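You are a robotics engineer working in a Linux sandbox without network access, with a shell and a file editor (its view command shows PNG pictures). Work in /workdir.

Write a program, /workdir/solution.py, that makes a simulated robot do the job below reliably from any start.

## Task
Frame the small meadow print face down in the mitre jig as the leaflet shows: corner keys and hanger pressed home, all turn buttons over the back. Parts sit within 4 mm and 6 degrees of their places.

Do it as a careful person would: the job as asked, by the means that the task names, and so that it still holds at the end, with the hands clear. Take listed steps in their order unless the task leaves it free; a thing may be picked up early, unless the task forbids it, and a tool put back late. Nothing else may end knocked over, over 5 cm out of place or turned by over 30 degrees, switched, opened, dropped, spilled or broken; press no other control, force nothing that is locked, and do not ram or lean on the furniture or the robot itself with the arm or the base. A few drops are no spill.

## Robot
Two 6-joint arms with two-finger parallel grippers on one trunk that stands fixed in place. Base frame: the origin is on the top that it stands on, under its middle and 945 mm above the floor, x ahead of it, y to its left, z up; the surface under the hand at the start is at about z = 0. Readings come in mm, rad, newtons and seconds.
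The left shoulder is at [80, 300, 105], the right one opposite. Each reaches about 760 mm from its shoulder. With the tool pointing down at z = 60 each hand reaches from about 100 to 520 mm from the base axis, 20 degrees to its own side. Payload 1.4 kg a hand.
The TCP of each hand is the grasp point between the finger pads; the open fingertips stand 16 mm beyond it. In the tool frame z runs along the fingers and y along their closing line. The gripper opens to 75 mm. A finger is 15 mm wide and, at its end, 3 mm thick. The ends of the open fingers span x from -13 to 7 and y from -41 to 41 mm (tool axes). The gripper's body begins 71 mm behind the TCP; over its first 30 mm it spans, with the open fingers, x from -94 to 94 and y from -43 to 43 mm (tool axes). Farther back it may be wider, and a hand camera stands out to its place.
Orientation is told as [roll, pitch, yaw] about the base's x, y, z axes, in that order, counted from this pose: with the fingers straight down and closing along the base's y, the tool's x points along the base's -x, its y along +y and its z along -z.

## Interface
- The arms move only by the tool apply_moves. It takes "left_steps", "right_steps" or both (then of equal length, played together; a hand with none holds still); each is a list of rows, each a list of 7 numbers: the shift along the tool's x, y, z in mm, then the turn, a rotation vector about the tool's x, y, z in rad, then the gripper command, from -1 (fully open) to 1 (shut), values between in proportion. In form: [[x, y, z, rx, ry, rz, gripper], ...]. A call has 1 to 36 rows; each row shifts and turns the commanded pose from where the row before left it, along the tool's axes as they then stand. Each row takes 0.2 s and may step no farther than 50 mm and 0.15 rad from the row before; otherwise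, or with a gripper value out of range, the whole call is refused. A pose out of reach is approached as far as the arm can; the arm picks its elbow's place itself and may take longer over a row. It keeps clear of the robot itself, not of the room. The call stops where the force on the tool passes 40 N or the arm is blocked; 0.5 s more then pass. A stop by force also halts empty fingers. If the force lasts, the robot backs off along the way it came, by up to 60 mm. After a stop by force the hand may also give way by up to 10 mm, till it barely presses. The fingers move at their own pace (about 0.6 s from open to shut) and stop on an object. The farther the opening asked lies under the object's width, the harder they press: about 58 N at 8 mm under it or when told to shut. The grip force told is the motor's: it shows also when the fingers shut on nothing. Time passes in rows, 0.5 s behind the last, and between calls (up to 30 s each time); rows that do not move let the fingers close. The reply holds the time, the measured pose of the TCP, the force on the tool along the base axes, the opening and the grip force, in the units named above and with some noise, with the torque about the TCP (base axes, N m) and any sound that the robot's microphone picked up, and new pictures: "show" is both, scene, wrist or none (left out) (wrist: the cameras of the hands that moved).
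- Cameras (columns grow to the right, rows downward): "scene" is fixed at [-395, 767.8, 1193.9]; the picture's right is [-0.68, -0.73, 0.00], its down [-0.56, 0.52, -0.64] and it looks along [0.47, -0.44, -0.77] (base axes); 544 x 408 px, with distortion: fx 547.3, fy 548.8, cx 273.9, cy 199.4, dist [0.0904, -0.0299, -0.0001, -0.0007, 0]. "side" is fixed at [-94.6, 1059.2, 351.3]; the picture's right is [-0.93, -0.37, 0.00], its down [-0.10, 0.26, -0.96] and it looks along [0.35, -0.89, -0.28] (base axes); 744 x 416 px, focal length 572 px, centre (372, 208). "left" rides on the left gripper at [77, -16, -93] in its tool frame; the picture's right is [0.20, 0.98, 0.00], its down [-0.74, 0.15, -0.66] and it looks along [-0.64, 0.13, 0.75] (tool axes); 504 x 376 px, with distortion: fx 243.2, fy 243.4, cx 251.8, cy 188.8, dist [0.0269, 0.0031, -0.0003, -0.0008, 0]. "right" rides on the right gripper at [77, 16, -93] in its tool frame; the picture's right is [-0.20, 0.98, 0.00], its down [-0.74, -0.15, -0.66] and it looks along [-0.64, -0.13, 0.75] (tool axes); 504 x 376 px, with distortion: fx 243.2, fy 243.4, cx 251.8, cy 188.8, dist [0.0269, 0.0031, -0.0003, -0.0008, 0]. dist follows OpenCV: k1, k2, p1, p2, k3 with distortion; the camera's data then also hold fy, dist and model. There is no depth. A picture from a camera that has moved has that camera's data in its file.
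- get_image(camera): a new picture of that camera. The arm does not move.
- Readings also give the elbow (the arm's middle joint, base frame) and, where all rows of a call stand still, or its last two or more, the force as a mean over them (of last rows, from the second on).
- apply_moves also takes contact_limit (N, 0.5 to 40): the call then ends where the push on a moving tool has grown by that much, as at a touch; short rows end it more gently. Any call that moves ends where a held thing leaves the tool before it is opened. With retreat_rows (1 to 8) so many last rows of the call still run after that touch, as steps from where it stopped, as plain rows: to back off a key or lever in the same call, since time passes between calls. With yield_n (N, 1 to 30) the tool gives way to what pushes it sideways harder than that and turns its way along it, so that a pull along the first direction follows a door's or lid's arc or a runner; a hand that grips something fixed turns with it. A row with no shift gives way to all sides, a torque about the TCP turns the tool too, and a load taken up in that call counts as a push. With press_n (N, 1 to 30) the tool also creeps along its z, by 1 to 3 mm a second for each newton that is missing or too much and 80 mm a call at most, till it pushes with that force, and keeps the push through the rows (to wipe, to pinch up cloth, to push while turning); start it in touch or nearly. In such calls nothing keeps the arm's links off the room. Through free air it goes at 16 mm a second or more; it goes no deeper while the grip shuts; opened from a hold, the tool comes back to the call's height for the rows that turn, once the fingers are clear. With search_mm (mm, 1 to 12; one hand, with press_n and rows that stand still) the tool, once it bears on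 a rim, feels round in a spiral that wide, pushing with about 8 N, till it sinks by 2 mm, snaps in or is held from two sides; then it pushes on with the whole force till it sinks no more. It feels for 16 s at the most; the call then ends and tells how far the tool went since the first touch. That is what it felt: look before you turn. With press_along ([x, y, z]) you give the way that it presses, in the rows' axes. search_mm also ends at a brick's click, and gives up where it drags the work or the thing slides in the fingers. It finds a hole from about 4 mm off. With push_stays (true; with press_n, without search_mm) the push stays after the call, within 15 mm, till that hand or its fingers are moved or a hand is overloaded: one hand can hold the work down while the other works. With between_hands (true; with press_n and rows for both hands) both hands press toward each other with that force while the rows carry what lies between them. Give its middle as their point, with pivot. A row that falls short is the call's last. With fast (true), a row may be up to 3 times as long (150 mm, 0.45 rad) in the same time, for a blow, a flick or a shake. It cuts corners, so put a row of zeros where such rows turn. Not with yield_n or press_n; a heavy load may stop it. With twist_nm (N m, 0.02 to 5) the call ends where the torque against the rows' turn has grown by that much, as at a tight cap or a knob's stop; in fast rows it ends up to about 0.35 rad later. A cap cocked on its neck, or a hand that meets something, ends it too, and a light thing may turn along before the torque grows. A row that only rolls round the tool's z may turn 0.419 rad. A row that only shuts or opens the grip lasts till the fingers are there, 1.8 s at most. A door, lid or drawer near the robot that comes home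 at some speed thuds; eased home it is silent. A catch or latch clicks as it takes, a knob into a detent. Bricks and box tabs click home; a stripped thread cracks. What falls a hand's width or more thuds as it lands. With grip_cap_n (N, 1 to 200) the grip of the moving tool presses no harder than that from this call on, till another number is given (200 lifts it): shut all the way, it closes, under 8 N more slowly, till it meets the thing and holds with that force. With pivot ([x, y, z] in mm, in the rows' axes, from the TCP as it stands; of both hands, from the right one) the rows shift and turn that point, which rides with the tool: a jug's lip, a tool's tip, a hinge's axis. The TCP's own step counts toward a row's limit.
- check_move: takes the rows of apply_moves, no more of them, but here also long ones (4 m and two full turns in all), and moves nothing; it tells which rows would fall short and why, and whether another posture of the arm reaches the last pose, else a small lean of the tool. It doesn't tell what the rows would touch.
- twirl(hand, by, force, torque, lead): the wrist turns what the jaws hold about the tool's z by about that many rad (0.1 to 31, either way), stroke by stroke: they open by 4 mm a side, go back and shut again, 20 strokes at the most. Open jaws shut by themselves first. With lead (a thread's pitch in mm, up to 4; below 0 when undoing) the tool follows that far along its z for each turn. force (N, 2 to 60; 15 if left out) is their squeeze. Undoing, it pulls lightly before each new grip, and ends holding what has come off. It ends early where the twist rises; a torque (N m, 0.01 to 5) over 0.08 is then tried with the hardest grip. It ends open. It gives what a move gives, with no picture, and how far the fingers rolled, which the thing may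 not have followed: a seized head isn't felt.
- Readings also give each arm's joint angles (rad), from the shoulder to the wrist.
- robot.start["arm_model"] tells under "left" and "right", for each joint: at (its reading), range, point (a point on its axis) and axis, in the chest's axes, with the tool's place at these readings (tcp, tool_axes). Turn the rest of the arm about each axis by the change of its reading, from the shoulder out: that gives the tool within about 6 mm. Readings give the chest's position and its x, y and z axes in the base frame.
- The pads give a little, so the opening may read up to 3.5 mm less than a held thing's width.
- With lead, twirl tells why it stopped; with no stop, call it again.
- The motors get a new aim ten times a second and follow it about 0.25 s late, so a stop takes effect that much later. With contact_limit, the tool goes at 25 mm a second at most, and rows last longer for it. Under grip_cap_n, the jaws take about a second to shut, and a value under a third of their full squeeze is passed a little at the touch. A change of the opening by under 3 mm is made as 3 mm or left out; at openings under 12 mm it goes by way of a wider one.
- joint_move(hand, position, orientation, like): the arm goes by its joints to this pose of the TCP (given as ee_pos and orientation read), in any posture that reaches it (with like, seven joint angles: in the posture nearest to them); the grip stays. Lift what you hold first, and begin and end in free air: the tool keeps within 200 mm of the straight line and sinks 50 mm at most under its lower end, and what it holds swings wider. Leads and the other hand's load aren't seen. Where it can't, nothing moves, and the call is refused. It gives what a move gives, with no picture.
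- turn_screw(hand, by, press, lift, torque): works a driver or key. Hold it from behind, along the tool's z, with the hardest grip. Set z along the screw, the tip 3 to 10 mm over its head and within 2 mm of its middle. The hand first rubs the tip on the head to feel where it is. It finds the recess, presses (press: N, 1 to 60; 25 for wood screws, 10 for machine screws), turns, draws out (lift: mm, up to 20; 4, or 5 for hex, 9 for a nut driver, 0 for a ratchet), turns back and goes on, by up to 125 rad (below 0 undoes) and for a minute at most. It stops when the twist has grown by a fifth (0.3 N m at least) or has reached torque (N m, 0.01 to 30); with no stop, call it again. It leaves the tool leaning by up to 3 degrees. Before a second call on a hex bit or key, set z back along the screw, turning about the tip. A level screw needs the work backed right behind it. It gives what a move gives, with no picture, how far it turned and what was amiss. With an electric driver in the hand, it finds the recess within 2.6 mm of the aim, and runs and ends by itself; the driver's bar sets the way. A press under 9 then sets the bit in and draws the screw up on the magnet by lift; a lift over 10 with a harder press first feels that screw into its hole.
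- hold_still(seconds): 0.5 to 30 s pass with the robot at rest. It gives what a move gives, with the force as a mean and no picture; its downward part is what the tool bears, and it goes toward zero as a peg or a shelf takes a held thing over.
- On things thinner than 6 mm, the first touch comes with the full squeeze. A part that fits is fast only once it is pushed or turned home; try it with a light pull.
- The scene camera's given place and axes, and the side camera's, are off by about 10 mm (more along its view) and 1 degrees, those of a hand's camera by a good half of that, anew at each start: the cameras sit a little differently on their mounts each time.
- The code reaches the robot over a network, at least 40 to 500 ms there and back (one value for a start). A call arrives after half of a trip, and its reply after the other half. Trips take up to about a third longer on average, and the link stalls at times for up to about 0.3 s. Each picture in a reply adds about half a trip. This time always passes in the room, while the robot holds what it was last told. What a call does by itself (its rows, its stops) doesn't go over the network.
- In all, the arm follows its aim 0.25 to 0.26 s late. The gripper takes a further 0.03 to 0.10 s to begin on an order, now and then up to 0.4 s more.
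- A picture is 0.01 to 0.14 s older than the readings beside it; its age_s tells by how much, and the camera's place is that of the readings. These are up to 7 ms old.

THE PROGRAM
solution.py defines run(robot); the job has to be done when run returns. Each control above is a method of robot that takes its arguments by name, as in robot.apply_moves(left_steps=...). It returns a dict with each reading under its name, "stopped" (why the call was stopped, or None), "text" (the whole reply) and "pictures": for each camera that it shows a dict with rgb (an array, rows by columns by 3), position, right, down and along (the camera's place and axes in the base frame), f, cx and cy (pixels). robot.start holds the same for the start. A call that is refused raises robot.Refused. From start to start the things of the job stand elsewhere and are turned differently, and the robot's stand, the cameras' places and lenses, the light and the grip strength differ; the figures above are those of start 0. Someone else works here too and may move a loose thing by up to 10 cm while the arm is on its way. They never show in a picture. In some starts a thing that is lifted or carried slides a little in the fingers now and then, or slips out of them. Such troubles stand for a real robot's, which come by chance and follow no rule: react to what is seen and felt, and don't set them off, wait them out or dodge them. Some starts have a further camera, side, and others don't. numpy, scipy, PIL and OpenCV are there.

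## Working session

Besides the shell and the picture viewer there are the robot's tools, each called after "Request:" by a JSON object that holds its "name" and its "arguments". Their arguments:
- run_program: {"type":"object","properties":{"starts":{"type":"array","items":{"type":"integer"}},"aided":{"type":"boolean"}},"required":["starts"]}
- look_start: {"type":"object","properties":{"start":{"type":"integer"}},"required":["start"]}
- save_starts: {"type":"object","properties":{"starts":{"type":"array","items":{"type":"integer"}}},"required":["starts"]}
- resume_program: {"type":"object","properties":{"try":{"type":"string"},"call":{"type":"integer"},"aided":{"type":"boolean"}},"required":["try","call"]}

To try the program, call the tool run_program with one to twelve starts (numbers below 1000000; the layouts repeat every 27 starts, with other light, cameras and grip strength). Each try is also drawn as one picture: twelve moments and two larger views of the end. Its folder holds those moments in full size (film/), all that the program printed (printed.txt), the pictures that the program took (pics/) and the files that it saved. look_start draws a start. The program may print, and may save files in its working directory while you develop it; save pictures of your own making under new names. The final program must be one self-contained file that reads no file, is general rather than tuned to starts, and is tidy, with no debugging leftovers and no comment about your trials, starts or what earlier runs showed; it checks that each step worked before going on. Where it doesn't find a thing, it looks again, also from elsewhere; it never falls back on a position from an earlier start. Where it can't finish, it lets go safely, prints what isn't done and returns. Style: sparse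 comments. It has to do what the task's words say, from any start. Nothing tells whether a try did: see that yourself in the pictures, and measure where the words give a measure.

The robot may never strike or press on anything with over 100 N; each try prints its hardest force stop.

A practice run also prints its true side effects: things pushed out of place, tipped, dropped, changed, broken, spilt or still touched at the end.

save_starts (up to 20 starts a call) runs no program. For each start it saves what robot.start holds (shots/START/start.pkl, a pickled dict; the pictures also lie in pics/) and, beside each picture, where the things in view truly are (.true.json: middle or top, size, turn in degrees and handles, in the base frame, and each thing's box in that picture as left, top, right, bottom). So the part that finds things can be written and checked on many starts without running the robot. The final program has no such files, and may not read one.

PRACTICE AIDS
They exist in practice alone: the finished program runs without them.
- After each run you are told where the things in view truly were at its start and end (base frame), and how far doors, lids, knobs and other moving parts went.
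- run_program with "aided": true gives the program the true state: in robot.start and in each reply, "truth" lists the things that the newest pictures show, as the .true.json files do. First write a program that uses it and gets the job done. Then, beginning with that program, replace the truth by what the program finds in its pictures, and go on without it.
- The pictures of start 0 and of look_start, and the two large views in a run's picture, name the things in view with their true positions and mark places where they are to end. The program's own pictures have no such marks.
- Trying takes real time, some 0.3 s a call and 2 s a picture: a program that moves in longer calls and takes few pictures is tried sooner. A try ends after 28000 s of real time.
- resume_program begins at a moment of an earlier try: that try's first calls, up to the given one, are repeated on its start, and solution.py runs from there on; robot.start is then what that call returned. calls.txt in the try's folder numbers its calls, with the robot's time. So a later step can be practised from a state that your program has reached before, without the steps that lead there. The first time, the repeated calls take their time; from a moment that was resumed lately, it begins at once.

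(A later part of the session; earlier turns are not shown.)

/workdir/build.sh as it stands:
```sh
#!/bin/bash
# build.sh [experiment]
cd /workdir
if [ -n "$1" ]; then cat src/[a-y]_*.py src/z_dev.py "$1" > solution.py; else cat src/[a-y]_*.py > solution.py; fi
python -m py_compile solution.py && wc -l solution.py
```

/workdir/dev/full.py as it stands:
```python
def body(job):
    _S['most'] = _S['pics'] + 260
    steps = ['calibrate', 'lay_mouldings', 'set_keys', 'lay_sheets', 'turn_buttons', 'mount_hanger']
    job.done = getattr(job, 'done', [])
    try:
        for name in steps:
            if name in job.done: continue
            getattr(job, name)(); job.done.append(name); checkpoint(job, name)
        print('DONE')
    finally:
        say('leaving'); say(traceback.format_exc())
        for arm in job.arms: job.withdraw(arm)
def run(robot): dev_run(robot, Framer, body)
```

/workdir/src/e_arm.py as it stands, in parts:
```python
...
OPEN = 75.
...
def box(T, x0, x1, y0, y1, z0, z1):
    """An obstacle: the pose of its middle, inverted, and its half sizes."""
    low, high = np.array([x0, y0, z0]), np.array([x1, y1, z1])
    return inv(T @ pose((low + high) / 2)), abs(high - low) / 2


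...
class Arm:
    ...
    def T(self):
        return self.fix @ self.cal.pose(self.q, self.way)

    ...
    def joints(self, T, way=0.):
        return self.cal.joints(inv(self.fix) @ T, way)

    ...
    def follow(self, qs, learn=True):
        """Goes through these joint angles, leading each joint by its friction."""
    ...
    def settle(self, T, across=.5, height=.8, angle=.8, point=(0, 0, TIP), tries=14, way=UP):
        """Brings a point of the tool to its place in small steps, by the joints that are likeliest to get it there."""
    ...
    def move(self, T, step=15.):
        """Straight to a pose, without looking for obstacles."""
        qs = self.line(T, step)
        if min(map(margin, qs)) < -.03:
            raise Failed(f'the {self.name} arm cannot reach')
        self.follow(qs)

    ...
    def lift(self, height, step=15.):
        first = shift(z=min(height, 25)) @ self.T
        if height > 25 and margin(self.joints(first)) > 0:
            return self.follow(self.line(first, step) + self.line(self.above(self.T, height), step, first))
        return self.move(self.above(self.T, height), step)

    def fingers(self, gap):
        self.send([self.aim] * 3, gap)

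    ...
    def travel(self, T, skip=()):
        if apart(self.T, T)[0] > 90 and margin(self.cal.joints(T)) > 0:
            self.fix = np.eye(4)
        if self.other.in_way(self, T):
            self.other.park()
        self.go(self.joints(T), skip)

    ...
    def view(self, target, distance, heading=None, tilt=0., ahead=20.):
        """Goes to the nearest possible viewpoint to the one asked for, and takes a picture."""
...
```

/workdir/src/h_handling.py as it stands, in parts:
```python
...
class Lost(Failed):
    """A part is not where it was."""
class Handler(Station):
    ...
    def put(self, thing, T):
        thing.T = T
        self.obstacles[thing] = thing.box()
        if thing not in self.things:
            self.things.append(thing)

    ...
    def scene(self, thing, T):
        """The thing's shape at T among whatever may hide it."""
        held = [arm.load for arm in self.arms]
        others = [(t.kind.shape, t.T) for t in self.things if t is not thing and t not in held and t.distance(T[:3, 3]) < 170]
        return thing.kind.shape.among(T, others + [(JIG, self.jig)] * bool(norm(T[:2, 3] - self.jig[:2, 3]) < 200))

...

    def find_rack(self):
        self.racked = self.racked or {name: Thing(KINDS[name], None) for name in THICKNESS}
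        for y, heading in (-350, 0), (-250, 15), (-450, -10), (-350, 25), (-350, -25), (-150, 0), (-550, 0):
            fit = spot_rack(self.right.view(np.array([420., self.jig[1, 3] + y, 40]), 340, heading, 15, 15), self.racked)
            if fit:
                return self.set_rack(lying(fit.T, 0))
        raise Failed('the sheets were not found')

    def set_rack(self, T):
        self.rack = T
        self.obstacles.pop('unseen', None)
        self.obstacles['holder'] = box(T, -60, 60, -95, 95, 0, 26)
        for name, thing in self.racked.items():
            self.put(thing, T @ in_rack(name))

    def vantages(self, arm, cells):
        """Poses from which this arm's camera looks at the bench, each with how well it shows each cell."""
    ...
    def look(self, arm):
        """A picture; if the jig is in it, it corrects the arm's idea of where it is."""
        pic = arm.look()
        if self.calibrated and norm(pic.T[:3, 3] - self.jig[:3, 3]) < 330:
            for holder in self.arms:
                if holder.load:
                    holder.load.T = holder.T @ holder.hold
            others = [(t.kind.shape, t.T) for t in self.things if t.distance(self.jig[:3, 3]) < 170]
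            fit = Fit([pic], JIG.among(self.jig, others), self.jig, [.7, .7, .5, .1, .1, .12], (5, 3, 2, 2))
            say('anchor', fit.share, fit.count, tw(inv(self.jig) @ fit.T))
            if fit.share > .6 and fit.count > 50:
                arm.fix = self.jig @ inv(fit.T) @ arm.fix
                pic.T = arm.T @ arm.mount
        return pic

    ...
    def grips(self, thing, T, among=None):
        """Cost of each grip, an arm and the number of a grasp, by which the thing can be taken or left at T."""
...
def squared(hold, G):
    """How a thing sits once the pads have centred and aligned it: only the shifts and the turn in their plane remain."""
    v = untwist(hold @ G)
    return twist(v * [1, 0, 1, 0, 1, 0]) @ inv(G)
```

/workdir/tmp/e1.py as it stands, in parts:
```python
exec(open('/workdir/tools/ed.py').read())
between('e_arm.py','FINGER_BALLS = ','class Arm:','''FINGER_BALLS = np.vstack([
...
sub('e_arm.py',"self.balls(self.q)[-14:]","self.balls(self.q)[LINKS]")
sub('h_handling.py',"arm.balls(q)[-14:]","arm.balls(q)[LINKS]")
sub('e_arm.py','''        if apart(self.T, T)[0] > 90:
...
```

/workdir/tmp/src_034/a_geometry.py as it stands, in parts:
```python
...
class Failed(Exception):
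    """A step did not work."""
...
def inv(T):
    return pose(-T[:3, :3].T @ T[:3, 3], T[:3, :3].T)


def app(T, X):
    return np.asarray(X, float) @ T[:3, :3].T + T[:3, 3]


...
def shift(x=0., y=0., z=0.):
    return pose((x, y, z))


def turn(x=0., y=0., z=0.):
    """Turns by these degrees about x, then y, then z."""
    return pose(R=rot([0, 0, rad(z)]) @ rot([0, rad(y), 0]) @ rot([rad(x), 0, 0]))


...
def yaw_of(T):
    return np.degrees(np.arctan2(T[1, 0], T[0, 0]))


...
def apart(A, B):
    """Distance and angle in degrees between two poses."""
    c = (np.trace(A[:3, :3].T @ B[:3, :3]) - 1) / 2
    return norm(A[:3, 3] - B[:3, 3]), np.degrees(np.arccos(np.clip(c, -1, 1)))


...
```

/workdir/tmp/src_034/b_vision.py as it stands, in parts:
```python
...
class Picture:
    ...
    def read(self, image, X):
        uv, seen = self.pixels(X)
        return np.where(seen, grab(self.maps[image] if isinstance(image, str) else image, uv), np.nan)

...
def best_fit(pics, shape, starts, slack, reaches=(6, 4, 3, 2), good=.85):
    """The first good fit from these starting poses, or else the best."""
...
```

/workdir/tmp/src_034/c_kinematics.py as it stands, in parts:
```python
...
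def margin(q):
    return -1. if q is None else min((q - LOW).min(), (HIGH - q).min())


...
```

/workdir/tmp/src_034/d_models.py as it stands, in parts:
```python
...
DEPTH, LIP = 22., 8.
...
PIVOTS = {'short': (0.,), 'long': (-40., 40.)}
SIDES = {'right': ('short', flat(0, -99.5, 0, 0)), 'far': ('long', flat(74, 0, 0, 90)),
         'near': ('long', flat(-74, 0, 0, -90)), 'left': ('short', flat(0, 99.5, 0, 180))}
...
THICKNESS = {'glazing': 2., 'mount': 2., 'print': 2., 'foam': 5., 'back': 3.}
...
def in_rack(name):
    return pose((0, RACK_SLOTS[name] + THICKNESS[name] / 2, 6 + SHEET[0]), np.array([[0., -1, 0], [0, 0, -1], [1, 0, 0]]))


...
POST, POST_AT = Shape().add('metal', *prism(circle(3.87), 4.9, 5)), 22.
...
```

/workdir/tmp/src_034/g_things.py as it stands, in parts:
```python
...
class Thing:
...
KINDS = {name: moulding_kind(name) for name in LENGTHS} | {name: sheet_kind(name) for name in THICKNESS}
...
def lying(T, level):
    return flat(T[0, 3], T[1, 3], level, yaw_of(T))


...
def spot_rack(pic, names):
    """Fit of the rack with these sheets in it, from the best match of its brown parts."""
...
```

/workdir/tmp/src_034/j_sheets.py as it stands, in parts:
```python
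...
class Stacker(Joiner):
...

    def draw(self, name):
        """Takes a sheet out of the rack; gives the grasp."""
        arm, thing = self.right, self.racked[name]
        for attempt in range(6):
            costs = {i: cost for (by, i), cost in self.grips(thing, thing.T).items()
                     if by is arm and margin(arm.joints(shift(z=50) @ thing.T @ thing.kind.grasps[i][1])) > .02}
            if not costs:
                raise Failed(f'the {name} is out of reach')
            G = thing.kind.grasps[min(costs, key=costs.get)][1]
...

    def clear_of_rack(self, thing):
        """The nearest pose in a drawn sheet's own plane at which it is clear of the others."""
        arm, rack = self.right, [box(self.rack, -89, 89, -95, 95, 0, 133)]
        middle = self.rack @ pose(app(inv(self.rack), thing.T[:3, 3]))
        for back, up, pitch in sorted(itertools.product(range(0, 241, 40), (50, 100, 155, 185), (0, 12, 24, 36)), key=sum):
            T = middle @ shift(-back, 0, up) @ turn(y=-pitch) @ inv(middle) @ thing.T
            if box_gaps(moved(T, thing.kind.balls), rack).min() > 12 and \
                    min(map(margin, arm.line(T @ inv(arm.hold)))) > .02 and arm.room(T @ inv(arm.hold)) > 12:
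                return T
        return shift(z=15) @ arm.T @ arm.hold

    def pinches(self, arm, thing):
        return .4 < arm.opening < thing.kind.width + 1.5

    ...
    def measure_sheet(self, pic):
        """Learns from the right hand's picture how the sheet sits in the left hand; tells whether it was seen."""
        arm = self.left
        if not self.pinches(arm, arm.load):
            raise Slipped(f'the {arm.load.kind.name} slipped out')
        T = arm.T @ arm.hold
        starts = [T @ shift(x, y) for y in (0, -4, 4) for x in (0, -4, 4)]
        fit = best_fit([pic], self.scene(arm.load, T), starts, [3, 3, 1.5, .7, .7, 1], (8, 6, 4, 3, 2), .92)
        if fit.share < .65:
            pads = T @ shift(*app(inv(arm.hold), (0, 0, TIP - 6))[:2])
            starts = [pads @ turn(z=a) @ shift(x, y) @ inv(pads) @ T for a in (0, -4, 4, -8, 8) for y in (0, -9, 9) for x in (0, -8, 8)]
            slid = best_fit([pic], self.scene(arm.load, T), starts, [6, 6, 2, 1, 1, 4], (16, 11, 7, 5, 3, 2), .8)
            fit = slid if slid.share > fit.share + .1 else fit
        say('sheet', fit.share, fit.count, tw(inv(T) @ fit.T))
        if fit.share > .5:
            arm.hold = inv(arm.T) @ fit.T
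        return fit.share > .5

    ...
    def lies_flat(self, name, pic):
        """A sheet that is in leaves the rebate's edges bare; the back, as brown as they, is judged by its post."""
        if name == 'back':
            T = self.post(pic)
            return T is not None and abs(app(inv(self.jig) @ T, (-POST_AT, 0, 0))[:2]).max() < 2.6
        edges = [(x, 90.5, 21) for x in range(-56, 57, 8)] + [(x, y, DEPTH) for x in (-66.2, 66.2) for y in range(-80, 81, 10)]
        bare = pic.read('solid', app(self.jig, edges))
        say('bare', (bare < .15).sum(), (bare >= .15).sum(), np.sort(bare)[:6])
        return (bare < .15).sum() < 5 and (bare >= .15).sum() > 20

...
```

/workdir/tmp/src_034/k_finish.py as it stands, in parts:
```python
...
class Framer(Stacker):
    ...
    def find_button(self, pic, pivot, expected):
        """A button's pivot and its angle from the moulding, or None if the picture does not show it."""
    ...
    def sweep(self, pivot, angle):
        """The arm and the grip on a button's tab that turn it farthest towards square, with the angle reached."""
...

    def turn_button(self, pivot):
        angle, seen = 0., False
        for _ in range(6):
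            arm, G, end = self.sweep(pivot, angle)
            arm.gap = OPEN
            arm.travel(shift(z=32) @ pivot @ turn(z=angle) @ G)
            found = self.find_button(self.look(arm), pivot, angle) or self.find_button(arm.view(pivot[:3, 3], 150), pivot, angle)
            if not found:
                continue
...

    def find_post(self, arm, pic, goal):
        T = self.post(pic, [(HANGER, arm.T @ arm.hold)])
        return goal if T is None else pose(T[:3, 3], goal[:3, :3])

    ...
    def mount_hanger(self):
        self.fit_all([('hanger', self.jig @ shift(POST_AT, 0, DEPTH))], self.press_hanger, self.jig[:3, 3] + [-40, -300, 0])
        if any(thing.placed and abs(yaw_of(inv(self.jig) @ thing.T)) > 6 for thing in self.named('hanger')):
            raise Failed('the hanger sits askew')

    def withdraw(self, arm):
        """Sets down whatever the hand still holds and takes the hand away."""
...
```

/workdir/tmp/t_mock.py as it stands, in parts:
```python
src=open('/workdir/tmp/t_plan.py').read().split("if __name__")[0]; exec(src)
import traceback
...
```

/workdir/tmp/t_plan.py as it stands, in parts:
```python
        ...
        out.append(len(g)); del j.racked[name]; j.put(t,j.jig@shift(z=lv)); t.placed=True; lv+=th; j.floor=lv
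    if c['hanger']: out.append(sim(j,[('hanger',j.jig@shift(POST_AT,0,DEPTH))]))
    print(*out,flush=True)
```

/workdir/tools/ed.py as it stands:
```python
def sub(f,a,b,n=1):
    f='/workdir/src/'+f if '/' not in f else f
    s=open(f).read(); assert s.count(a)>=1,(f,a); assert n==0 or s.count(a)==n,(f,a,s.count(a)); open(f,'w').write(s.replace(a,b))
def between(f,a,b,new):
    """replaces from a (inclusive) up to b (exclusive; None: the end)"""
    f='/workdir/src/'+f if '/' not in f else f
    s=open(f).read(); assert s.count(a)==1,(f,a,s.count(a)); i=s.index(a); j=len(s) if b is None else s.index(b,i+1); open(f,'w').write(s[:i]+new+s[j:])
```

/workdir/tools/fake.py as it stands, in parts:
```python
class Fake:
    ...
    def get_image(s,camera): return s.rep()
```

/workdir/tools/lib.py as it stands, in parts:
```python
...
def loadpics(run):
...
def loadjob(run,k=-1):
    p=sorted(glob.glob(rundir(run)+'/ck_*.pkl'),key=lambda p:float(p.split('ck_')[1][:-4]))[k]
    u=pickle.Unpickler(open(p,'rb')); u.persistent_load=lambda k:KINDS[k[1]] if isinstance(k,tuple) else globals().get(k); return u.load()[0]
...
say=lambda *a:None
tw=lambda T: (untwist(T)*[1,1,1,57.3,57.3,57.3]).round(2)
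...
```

View /workdir/tmp/a.png

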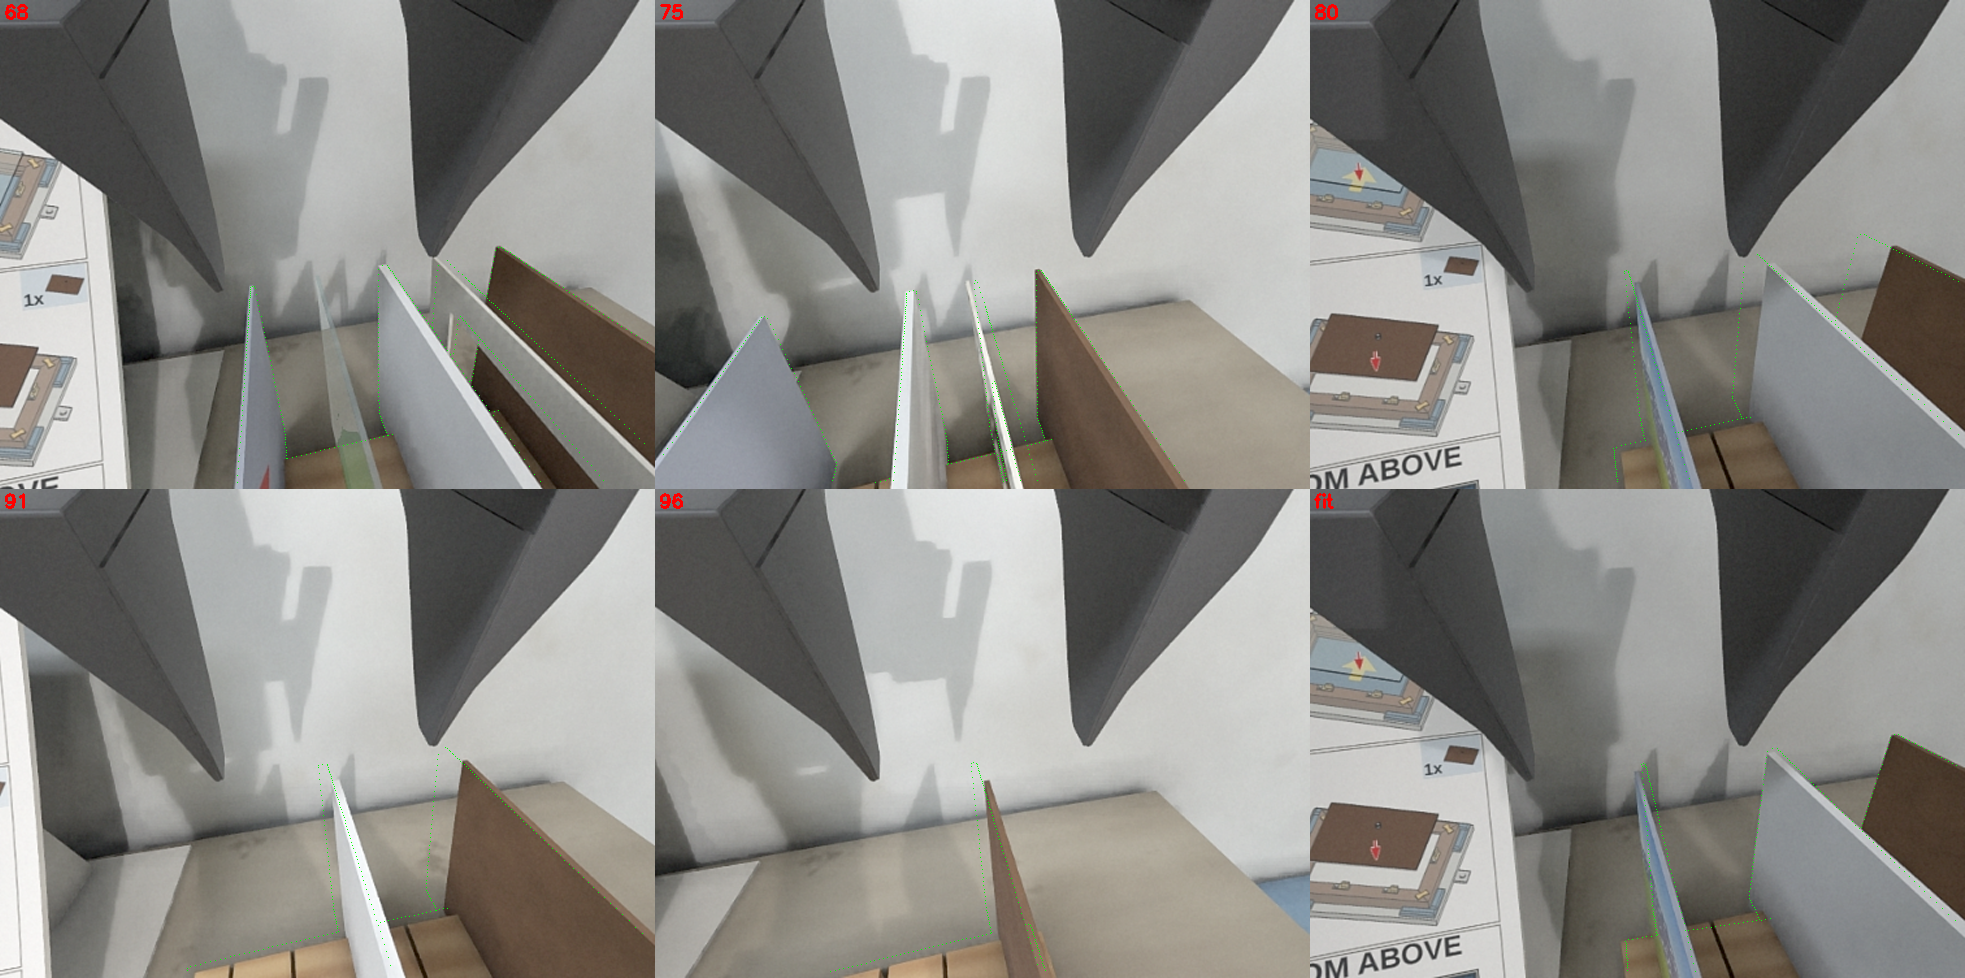

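```bash
cd /workdir && awk '/draw mount/,/handed mount/' runs/034_start41/log.txt | cut -c1-170; sed -n 526,548p runs/034_start41/calls.txt | tr '\n' ';'; grep -h "ramp" runs/034_*/log.txt runs/029_*/log.txt | cut -d' ' -f4 | tr '\n' ' '; echo; grep -h " sheet " runs/034_*/log.txt | awk '{print $4}' | sort -n | tr '\n' ' '; grep -n "hold_still" runs/034_start41/calls.txt | tr '\n' ';'
```

```text
[526 p74] draw mount 16 [2, 3, 4, 5, 9, 10, 11, 12, 16, 17, 18, 19, 23, 24, 25, 26]
[529 p75] racked 0.93 147 [ 0.25 -0.31  0.16  0.01  4.15  0.03]
[534 p75] grip 1.1 [-0.86  1.49  0.06 -0.23  0.09  0.06]
[536 p75] handover [np.float64(55.1), np.float64(55.2), np.float64(55.3)]
[544 p75] taken 1.1 1.1 [-0.69  0.35 -0.64  0.19 -0.62 -0.24] [ 0.3 -1.3  0.6] [2.4 0.9 2.4]
[547 p75] CHECKPOINT handed mount t 843.0
526 802.7 s get_image;527 806.4 s apply_moves;528 807.2 s apply_moves;529 807.3 s get_image;530 808.9 s apply_moves;531 809.9 s apply_moves;532 810.9 s apply_moves;533 812.3 s apply_moves;534 813.7 s apply_moves;535 815.5 s apply_moves;536 818.3 s apply_moves;537 823.3 s apply_moves;538 827.9 s apply_moves;539 830.3 s apply_moves;540 832.5 s apply_moves;541 834.8 s apply_moves;542 836.5 s apply_moves;543 837.5 s apply_moves;544 838.9 s apply_moves;545 840.3 s apply_moves;546 841.9 s apply_moves;547 843.0 s hold_still;548 846.6 s apply_moves;19.41 20.61 17.69 18.87 17.62 21.74 21.96 21.98 21.59 19.9 16.11 16.65 17.93 17.62 18.48 18.93 19.42 3.9 35.64 37.28 16.13 19.94 17.89 19.01 18.51 19.89 21.05 17.17 21.45 19.28 18.71 20.43 19.0 19.8 17.09 16.16 16.21 16.75 16.36 20.42 16.21 17.77 19.23 18.62 21.64 23.64 20.66 22.9 17.88 23.71 19.92 19.66 23.21 19.35 19.24 13.6 17.59 18.42 17.29 20.88 19.48 20.09 19.79 18.77 19.09 
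0.66 0.66 0.72 0.76 0.81 0.89 0.89 0.9 0.9 0.9 0.9 0.9 0.9 0.9 0.91 0.91 0.91 0.91 0.92 0.92 0.92 0.92 0.92 0.92 0.92 0.92 0.93 0.93 0.93 0.93 0.93 0.93 0.93 0.93 0.93 0.93 0.94 0.94 0.94 0.94 0.94 0.94 0.94 0.94 0.94 0.94 0.95 0.95 0.95 0.95 0.95 0.95 0.95 0.95 0.95 0.95 0.95 0.96 0.96 0.96 0.96 0.96 0.96 0.96 0.96 0.96 0.96 0.96 0.96 0.96 0.96 0.96 0.97 0.97 0.97 0.97 0.97 0.97 0.97 0.97 0.97 0.97 0.97 0.97 0.97 0.97 0.97 0.97 0.97 0.97 0.97 0.97 0.98 0.98 0.98 0.98 0.98 0.98 0.98 0.98 0.98 0.98 0.98 0.98 0.98 0.98 0.98 0.98 0.99 0.99 0.99 70:70 127.8 s hold_still;233:233 394.7 s hold_still;451:451 696.9 s hold_still;474:474 738.3 s hold_still;547:547 843.0 s hold_still;599:599 935.2 s hold_still;691:691 1113.3 s hold_still;748:748 1205.8 s hold_still;798:798 1308.3 s hold_still;885:885 1449.1 s hold_still;1017:1017 1638.2 s hold_still;
```

```bash
cd /workdir && cat > solution.py <<'E'
def run(robot):
    r = robot.get_image(camera='scene')
    for t in r.get('truth', []):
        if any(w in t['name'] for w in ('print', 'mount', 'foam', 'hardboard')): print(t['name'], t.get('centre'), t.get('yaw'))
E
```

```text
(no output)
```

Request:
{"name": "resume_program", "arguments": {"try": "034_start41", "call": 535, "aided": true}}

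```text
start 41: the program ran to its end; ended at 816 s after 1 calls; force stops 0; side effects: kf mount is still touched; picture: runs/037_start41/film.png
truly, at the start (base frame, mm): long walnut moulding middle [301.0, 338.0, 11.0], turned 16.0 degrees; short walnut moulding middle [331.0, 545.0, 11.0], turned -6.0 degrees; long walnut moulding middle [484.0, 632.0, 11.0], turned -12.0 degrees; short walnut moulding middle [454.0, 450.0, 11.0], turned -1.0 degrees; acrylic glazing middle [446.0, -178.0, 70.0], turned 2.0 degrees; window mount middle [448.0, -248.0, 70.0], turned 2.0 degrees; small meadow print middle [445.0, -142.0, 70.0], turned 2.0 degrees; foam filler sheet middle [447.0, -215.0, 70.0], turned 2.0 degrees; hardboard back middle [449.0, -289.0, 70.0], turned 2.0 degrees; dovetail key middle [187.0, -70.0, 8.0], turned 149.0 degrees; dovetail key middle [177.0, -209.0, 8.0], turned 80.0 degrees; dovetail key middle [489.0, -352.0, 8.0], turned 55.0 degrees; dovetail key middle [250.0, -262.0, 8.0], turned -7.0 degrees; second turn button middle [348.0, 354.0, 26.0], turned to 0.0 degrees (shut 0.0, open 110.0); slotted sheet holder middle [447.0, -215.0, 13.0], turned -88.0 degrees; first turn button middle [272.0, 332.0, 26.0], turned to 0.0 degrees (shut 0.0, open 110.0)
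truly, at the end (base frame, mm): long walnut moulding middle [374.0, 115.0, 23.0], turned 90.0 degrees; short walnut moulding middle [300.0, 15.0, 23.0], turned 0.0 degrees; long walnut moulding middle [226.0, 115.0, 23.0], turned -90.0 degrees; short walnut moulding middle [300.0, 215.0, 23.0], turned 180.0 degrees; acrylic glazing middle [300.0, 114.0, 21.0], turned -90.0 degrees; window mount middle [443.0, -248.0, 94.0], turned 2.0 degrees; small meadow print middle [431.0, -144.0, 78.0], turned 2.0 degrees; foam filler sheet middle [434.0, -217.0, 78.0], turned 2.0 degrees; hardboard back middle [436.0, -291.0, 78.0], turned 2.0 degrees; dovetail key middle [374.0, 215.0, 28.0], turned 1.0 degrees; dovetail key middle [225.0, 15.0, 28.0], turned 0.0 degrees; dovetail key middle [225.0, 215.0, 28.0], turned -90.0 degrees; sixth turn button middle [290.0, 213.0, 38.0], turned to 0.0 degrees (shut 0.0, open 110.0); second turn button middle [372.0, 165.0, 38.0], turned to 0.0 degrees (shut 0.0, open 110.0); slotted sheet holder middle [443.0, -217.0, 22.0], turned -88.0 degrees; fourth turn button middle [228.0, 145.0, 38.0], turned to 0.0 degrees (shut 0.0, open 110.0)
truly, parts that move: second turn button turns from 0 (shut) to 110 (open) degrees: 0 at the start, 0 to 0 on the way, 0 at the end; first turn button turns from 0 (shut) to 110 (open) degrees: 0 at the start, 0 to 0 on the way, 0 at the end; third turn button turns from 0 (shut) to 110 (open) degrees: 0 at the start, 0 to 0 on the way, 0 at the end; sixth turn button turns from 0 (shut) to 110 (open) degrees: 0 at the start, 0 to 0 on the way, 0 at the end; fourth turn button turns from 0 (shut) to 110 (open) degrees: 0 at the start, 0 to 0 on the way, 0 at the end; fifth turn button turns from 0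 (shut) to 110 (open) degrees: 0 at the start, 0 to 0 on the way, 0 at the end
window mount [443.0, -248.0, 94.0] 2.0
small meadow print [431.0, -144.0, 78.0] 2.0
foam filler sheet [434.0, -217.0, 78.0] 2.0
hardboard back [436.0, -291.0, 78.0] 2.0
```

```bash
cd /workdir && for f in runs/02[4-9]_*/log.txt runs/03[0-4]_*/log.txt; do awk -v f=$f '/CHECKPOINT lay_sheets/{exit} /draw back/{k=1} k&&/ anchor /{a=$4" "$5} k&&/ post /{gsub(/\[ +/,"["); print f, $4,$6,$7, "anchor",a}' $f; done; echo; grep -h " bare " runs/029_*/log.txt runs/034_*/log.txt | awk '{print $4"/"$5}' | sort -n | uniq -c | tr '\n' ';'; echo; grep -h " anchor " runs/034_*/log.txt | awk '$5<60{print int($5/10)*10, ($4>.8?"hi":$4>.6?"mid":"lo")}' | sort | uniq -c | tr '\n' ';'
```

```text
runs/024_start2/log.txt 0.94 [0.71 -2.56 anchor 0.93 37
runs/028_start19/log.txt 1.0 [1.88 5.85 anchor 0.91 41
runs/028_start19/log.txt 1.0 [1.56 2.61 anchor 0.74 60
runs/028_start19/log.txt 0.94 [-2.75 -2.11 anchor 0.81 67
runs/028_start19/log.txt 1.0 [0.41 -0.02 anchor 0.88 22
runs/028_start26/log.txt 0.81 [-1.69 -3.13 anchor 0.89 154
runs/028_start26/log.txt 1.0 [-2.37 -2.39 anchor 0.99 102
runs/028_start4/log.txt 1.0 [0.21 -2.1 anchor 0.89 47
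runs/028_start5/log.txt 0.94 [-0.27 -1.98 anchor 0.84 41
runs/029_start12/log.txt 0.88 [-0.81 -3.2 anchor 0.89 156
runs/029_start12/log.txt 1.0 [-1.4 -3.27 anchor 0.99 87
runs/029_start12/log.txt 1.0 [1.07 -0.72 anchor 1.0 119
runs/029_start25/log.txt 1.0 [-0.68 -1.44 anchor 0.92 45
runs/029_start3/log.txt 0.81 [-0.97 -3.41 anchor 0.87 142
runs/029_start3/log.txt 1.0 [-2.09 -0.88 anchor 0.97 92
runs/029_start7/log.txt 0.88 [1.05 -3.13 anchor 0.85 148
runs/029_start7/log.txt 1.0 [-1.55 -2.35 anchor 0.97 111
runs/029_start9/log.txt 1.0 [1.3 -2.31 anchor 0.9 43
runs/034_start1/log.txt 1.0 [-0.67 -2.88 anchor 0.88 53
runs/034_start1/log.txt 0.94 [-1.02 -2.7 anchor 0.76 56
runs/034_start1/log.txt 0.94 [-0.4 -2.26 anchor 0.97 67
runs/034_start29/log.txt 1.0 [-0.27 -2.04 anchor 0.9 38
runs/034_start37/log.txt 0.88 [-1.5 -3.16 anchor 0.76 41
runs/034_start37/log.txt 0.94 [-2.39 -2.9 anchor 0.97 91
runs/034_start37/log.txt 1.0 [-1.04 -1.49 anchor 1.0 130
runs/034_start41/log.txt 0.84 [-0.59 -3.21 anchor 0.89 160
runs/034_start41/log.txt 1.0 [-1.43 -3.02 anchor 0.98 92
runs/034_start41/log.txt 1.0 [0.47 0.14 anchor 1.0 130
runs/034_start43/log.txt 0.81 [0.3 -2.32 anchor 0.83 143
runs/034_start6/log.txt 1.0 [-0.24 -2.21 anchor 0.9 44
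runs/034_start8/log.txt 1.0 [0.93 -2.08 anchor 0.93 40

      3 0/38;      9 0/40;      4 0/41;      2 0/42;      1 0/43;      5 0/44;      5 0/45;      1 0/49;      1 1/42;      1 1/43;      2 1/47;      4 1/48;      2 2/41;      1 2/42;      1 2/45;      1 2/46;      1 2/47;      4 3/40;      2 3/41;      1 3/45;      1 3/46;      1 10/23;      1 10/27;      1 13/21;      3 13/30;      1 15/25;      1 16/29;      1 17/27;      1 17/32;      1 18/25;      1 19/20;      1 20/24;      1 25/19;
     11 0 lo;      3 10 hi;      3 10 lo;      3 10 mid;     20 20 hi;      3 20 lo;      3 20 mid;     34 30 hi;      8 30 lo;     12 30 mid;     46 40 hi;      1 40 lo;     11 40 mid;     25 50 hi;      5 50 mid;
```

```bash
cd /workdir && cat > tmp/e2.py <<'E'
exec(open('/workdir/tools/ed.py').read())
between('j_sheets.py','    def draw(self, name):','    def clear_of_rack','''    def pinch(self, thing, G):
        """Grips a sheet in the rack with the hand upright, since a leaning sheet wedges in its slot."""
        arm = self.right
        arm.gap = OPEN
        arm.travel(shift(z=50) @ thing.T @ G)
        starts = [thing.T @ shift(z=z) for z in (0, -4, 4)]
        fit = best_fit([self.look(arm)], self.scene(thing, thing.T), starts, [.5, .7, 2, .5, 1, .2], (8, 6, 4, 3, 2), .75)
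        aside = (inv(thing.T @ G) @ fit.T @ G)[1, 3] * (fit.share > .55)
        say('racked', fit.share, fit.count, tw(inv(thing.T) @ fit.T), aside)
        goal = thing.T @ G @ shift(y=aside / 2)
        arm.gap = 28
        arm.move(shift(z=20) @ goal)
        arm.settle(shift(z=20) @ goal, 1.5, 3, 1.5, tries=4)
        arm.move(goal, 8)
        arm.settle(goal, 1, 1, .8, tries=5)
        if apart(arm.T, goal)[0] < 4:
            hold = inv(arm.T) @ thing.T
            arm.fingers(0)
            say('grip', arm.opening, tw(inv(goal) @ arm.T), arm.force)
            if self.pinches(arm, thing):
                return squared(hold, G)
        raise Lost(f'the {thing.kind.name} was missed')

    def draw(self, name):
        """Takes a sheet out of the rack."""
        arm, thing, failed = self.right, self.racked[name], Counter()
        for _ in range(5):
            self.find_rack()
            costs = {}
            for (_, i), cost in self.grips(thing, thing.T, [(arm, i) for i in range(thing.kind.exact)]).items():
                spare = margin(arm.joints(shift(z=50) @ thing.T @ thing.kind.grasps[i][1]))
                if spare > .02:
                    costs[i] = cost + .15 / min(spare, .3) + 3 * failed[i]
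            if not costs:
                raise Failed(f'the {name} is out of reach')
            i = min(costs, key=costs.get)
            say('draw', name, i, list(costs))
            try:
                arm.load, arm.hold = thing, self.pinch(thing, thing.kind.grasps[i][1])
                del self.racked[name], self.obstacles[thing]
                arm.move(shift(z=35) @ arm.T, 8)
                say('drawn', arm.force)
                return arm.move(self.clear_of_rack(thing) @ inv(arm.hold), 15)
            except Failed as trouble:
                if arm.load:
                    raise
                say('TROUBLE', trouble)
                failed[i] += 1
                arm.fingers(28)
                arm.lift(40)
        raise Failed(f'the {name} could not be taken')

''')
sub('j_sheets.py','''        if fit.share < .65:
            pads''','''        if fit.share < .85:
            pads''')
sub('j_sheets.py','''for a in (0, -4, 4, -8, 8) for y in (0, -9, 9) for x in (0, -8, 8)]
            slid = best_fit([pic], self.scene(arm.load, T), starts, [6, 6, 2, 1, 1, 4], (16, 11, 7, 5, 3, 2), .8)
            fit = slid if slid.share > fit.share + .1 else fit''','''for a in (0, -4, 4, -8, 8) for x in (0, -8, 8) for y in (0, -9, 9, 18)]
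            slid = best_fit([pic], self.scene(arm.load, T), starts, [6, 6, 2, 1, 1, 4], (16, 11, 7, 5, 3, 2), .88)
            fit = slid if slid.share > fit.share + .06 else fit''')
sub('j_sheets.py',"abs(app(inv(self.jig) @ T, (-POST_AT, 0, 0))[:2]).max() < 2.6","abs(app(inv(self.jig) @ T, (-POST_AT, 1.5, 0))[:2]).max() < 3")
sub('h_handling.py',"if fit.share > .6 and fit.count > 50:","if fit.share > .6 and fit.share * fit.count > 28:")
sub('h_handling.py','''            self.put(thing, T @ in_rack(name))
''','''            self.put(thing, T @ in_rack(name))
            self.obstacles[thing] = box(thing.T, *(thing.kind.extent + np.array([0, 5, -6, 6, -3, 3])))
''')
between('h_handling.py','    def find_rack(self):','    def set_rack','''    def find_rack(self):
        self.racked = self.racked or {name: Thing(KINDS[name], None) for name in THICKNESS}
        x, y = (420, self.jig[1, 3] - 350) if self.rack is None else self.rack[:2, 3] - [25, 10]
        for aside, heading in (0, 0), (100, 15), (-100, -10), (0, 25), (0, -25), (200, 0), (-200, 0):
            fit = spot_rack(self.right.view(np.array([x, y + aside, 40.]), 340, heading, 15, 15), self.racked)
            if fit:
                say('rack', fit.share, fit.count, fit.T[:3, 3], yaw_of(fit.T))
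                return self.set_rack(lying(fit.T, 0))
        raise Failed('the sheets were not found')

''')
E
python tmp/e2.py; cat > tmp/t_rack2.py <<'E'
exec(open('/workdir/tools/lib.py').read())
# how well is the rack found with fewer sheets? uses the first picture of the mouldings step only as a smoke test
j=loadjob('034_start41',0); P=loadpics('034_start41'); t=time.time(); f=spot_rack(P[20],list(THICKNESS)); print(f.share,f.count,f.T[:3,3],time.time()-t)
E
python tmp/t_rack2.py
```

```text
0.5885496183206107 366 [ 448.45 -214.64   -0.92] 5.3099658489227295
```

```bash
cd /workdir && cat > tmp/e3.py <<'E'
exec(open('/workdir/tools/ed.py').read())
sub('h_handling.py',"""        raise Failed('the sheets were not found')
""","""        if self.rack is None:
            raise Failed('the sheets were not found')
""")
between('k_finish.py','    def turn_button(self, pivot):','    def find_post','''    def swing(self, arm, pivot, G, angle, end):
        """Grips a button's tab and takes it round; gives the angle that it should have now."""
        tool = pivot @ turn(z=angle) @ G
        arm.gap = 16
        with suppress(Short):
            arm.move(shift(z=13) @ tool)
            arm.settle(shift(z=13) @ tool, 1.5, 3, 1.5, tries=3)
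            arm.move(tool, 5)
            arm.settle(tool, 1, 1, 1.5, tries=4)
            arm.fingers(0)
            say('tab', arm.name, arm.opening, angle, end, tw(inv(tool) @ arm.T), arm.force)
            if 1 < arm.opening < 5:
                arm.follow([arm.joints(pivot @ turn(z=a) @ G) for a in np.linspace(angle, end, int(abs(end - angle) / 5) + 2)], False)
                arm.settle(pivot @ turn(z=end) @ G, 2, 2, 1.2, tries=3)
                say('turned', arm.opening, tw(inv(pivot @ turn(z=end) @ G) @ arm.T), arm.force)
                angle = end
        arm.fingers(16)
        arm.move(shift(z=32) @ pivot @ turn(z=angle) @ G)
        return angle

    def turn_button(self, pivot, angle):
        for _ in range(7):
            arm, G, end = self.sweep(pivot, angle)
            arm.gap = OPEN
            arm.travel(shift(z=32) @ pivot @ turn(z=angle) @ G)
            found = self.find_button(self.look(arm), pivot, angle) or self.find_button(arm.view(pivot[:3, 3], 150), pivot, angle)
            if found:
                at, angle = found
                if abs(angle - 90) < 4:
                    return
                distance, twisted = apart(arm.T, shift(z=32) @ pivot @ turn(z=angle) @ G)
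                if distance < 12 and twisted < 9:
                    angle = self.swing(arm, at, G, angle, end)
        raise Failed('a turn button could not be turned')

    def turn_buttons(self, expected=0.):
        for side, (name, slot) in SIDES.items():
            for x in PIVOTS[name]:
                pivot = self.jig @ slot @ shift(x, 2, DEPTH)
                self.turn_button(pivot, expected)
                self.obstacles[f'{side} button {x}'] = box(pivot, -5, 5, -5, 22, 0, 14)

''')
sub('k_finish.py',"""            raise Failed('the hanger sits askew')
""","""            raise Failed('the hanger sits askew')
        self.turn_buttons(90.)
""")
E
python tmp/e3.py; cat tmp/t_mock.py; cat >> tmp/t_plan.py <<'E'
E
python - <<'E'
s=open('/workdir/tmp/t_plan.py').read()
s=s.replace("    if c['hanger']:","    for side,(name,slot) in SIDES.items():\n        for x in PIVOTS[name]: j.obstacles[f'{side} button {x}']=box(j.jig@slot@shift(x,2,DEPTH),-5,5,-5,22,0,14)\n    if c['hanger']:")
open('/workdir/tmp/t_plan.py','w').write(s)
E
(python tmp/t_plan.py 0 1 2 3 4 5 6 7 8 9 10 11 12 > tmp/p1.txt 2>&1 & python tmp/t_plan.py 13 14 15 16 17 18 19 20 21 23 24 25 26 > tmp/p2.txt 2>&1; wait); cat tmp/p1.txt tmp/p2.txt | sed 's/([0-9]* s)//g'
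```

```text
src=open('/workdir/tmp/t_plan.py').read().split("if __name__")[0]; exec(src)
import traceback
_S={'calls':0}
j=setup(2); P=loadpics('024_start2')
j.robot.r['pictures']={'left':P[36].data,'right':P[53].data}; j.calibrated=True
for a in j.arms: a.aim_known=True; a.park(); a.look()
for t in j.named(*LENGTHS): j.forget(t)
for name,slot in SIDES.values(): t=Thing(KINDS[name],None); j.put(t,j.jig@slot); t.placed=True
def attempt(f,*a):
    try: print(f.__name__,f(*a))
    except Failed as e: print(f.__name__,'Failed',e)
goal=j.jig@CORNERS[0]@shift(z=16)
k,thing,((arm,i),T,last)=j.next_carry([('key',goal)],Counter())
attempt(j.pick,arm,thing,i)
arm.load,arm.hold=thing,inv(thing.kind.grasps[i][1]); arm.gap=20; arm.lift(60)
attempt(j.carry,arm,T); attempt(j.press_key,arm,T)
print(arm.load, j.robot.n)
arm.load=thing; arm.gap=20; print(j.recover(arm,thing,Failed('x')), thing.T[:3,3])
attempt(j.search,{'key':5},np.array([300,-300,0.]))
thing=j.named('hanger')[0]; goal=j.jig@shift(POST_AT,0,DEPTH)
k,thing,((arm,i),T,last)=j.next_carry([('hanger',goal)],Counter())
arm.load,arm.hold=thing,inv(thing.kind.grasps[i][1]); arm.gap=18
attempt(j.carry,arm,T); attempt(j.press_hanger,arm,T)
for a in j.arms: attempt(j.withdraw,a)
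0 115.0 [2, 2, 4, 1] LLLL LRlLrL 11 11 16 18 19 R
1 -85.0 [2, 2, 4, 1] lRRLlR RRRR 11 5 18 14 9 R
2 -85.0 [2, 2, 4, 1] RlRLlR RLRrR 11 7 17 16 10 R
3 115.0 [2, 2, 4, 1] LLLL LRrLrL 13 12 20 20 20 rL
4 -85.0 [2, 2, 4, 1] lRLLL RRrRrR 13 11 20 19 18 R
5 -85.0 [2, 2, 4, 1] RlRLL RRRrR 12 11 20 19 18 R
6 -85.0 [2, 2, 3, 1] lRRLlR RRR 14 13 21 21 20 R
7 115.0 [2, 2, 4, 1] LLLlL LRrLlR 7 9 13 14 16 R
8 -85.0 [2, 2, 3, 1] lRRLlR RLrR 13 13 21 20 19 rR
9 -85.0 [2, 2, 4, 1] lRRLlR RRRR 11 11 19 18 18 R
10 115.0 [2, 2, 3, 0] LLlLlL LRrL 11 11 18 18 19
11 115.0 [2, 2, 4, 1] LLLlL rLRrLrL 15 14 21 22 22 R
12 115.0 [2, 2, 4, 1] LLLlL LRrLrR 11 11 14 18 18 R
13 -85.0 [2, 2, 4, 1] lRRLlR RRrRrR 13 12 20 20 18 rR
14 115.0 [2, 2, 4, 1] LLLlL LRrLrR 12 12 18 20 20 R
15 -85.0 [2, 2, 4, 1] lRRLlR RRRrR 11 7 18 14 10 R
16 115.0 [2, 2, 4, 1] LLLlL LRLR 11 11 18 18 19 R
17 -85.0 [2, 2, 4, 1] lRRlRlR RRRrR 14 13 21 20 20 R
18 115.0 [2, 2, 4, 1] LLLlL LRrLlR 14 14 20 22 22 R
19 -85.0 [2, 2, 4, 1] lRRLL RRRrR 13 11 21 20 17 R
20 -85.0 [2, 2, 4, 1] lRLLlR RRRR 11 7 15 16 14 R
21 -85.0 [2, 2, 3, 1] lRRlRlR RRR 11 9 18 16 14 rR
23 115.0 [2, 2, 4, 1] LLLlL LRrLR 9 11 13 18 18 R
24 -85.0 [2, 2, 4, 1] lRRLlR RRRrR 14 13 21 20 20 R
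25 -85.0 [2, 2, 4, 1] RRLlR RRrRrR 11 11 18 18 18 R
26 115.0 [2, 2, 4, 1] LLLlL rLRrLR 10 12 14 18 20 L
```

```bash
cd /workdir && ./build.sh dev/full.py && python tmp/t_mock.py 2>&1 | tail -12
```

```text
2182 solution.py
pick Failed the key is gone
carry None
press_key Failed the key is not where it was put
None 188
[299.87 -29.64  17.1 ] [299.87 -29.64  17.1 ]
search None
carry None
press_hanger Failed the hanger is not where it was put
withdraw None
withdraw None
```

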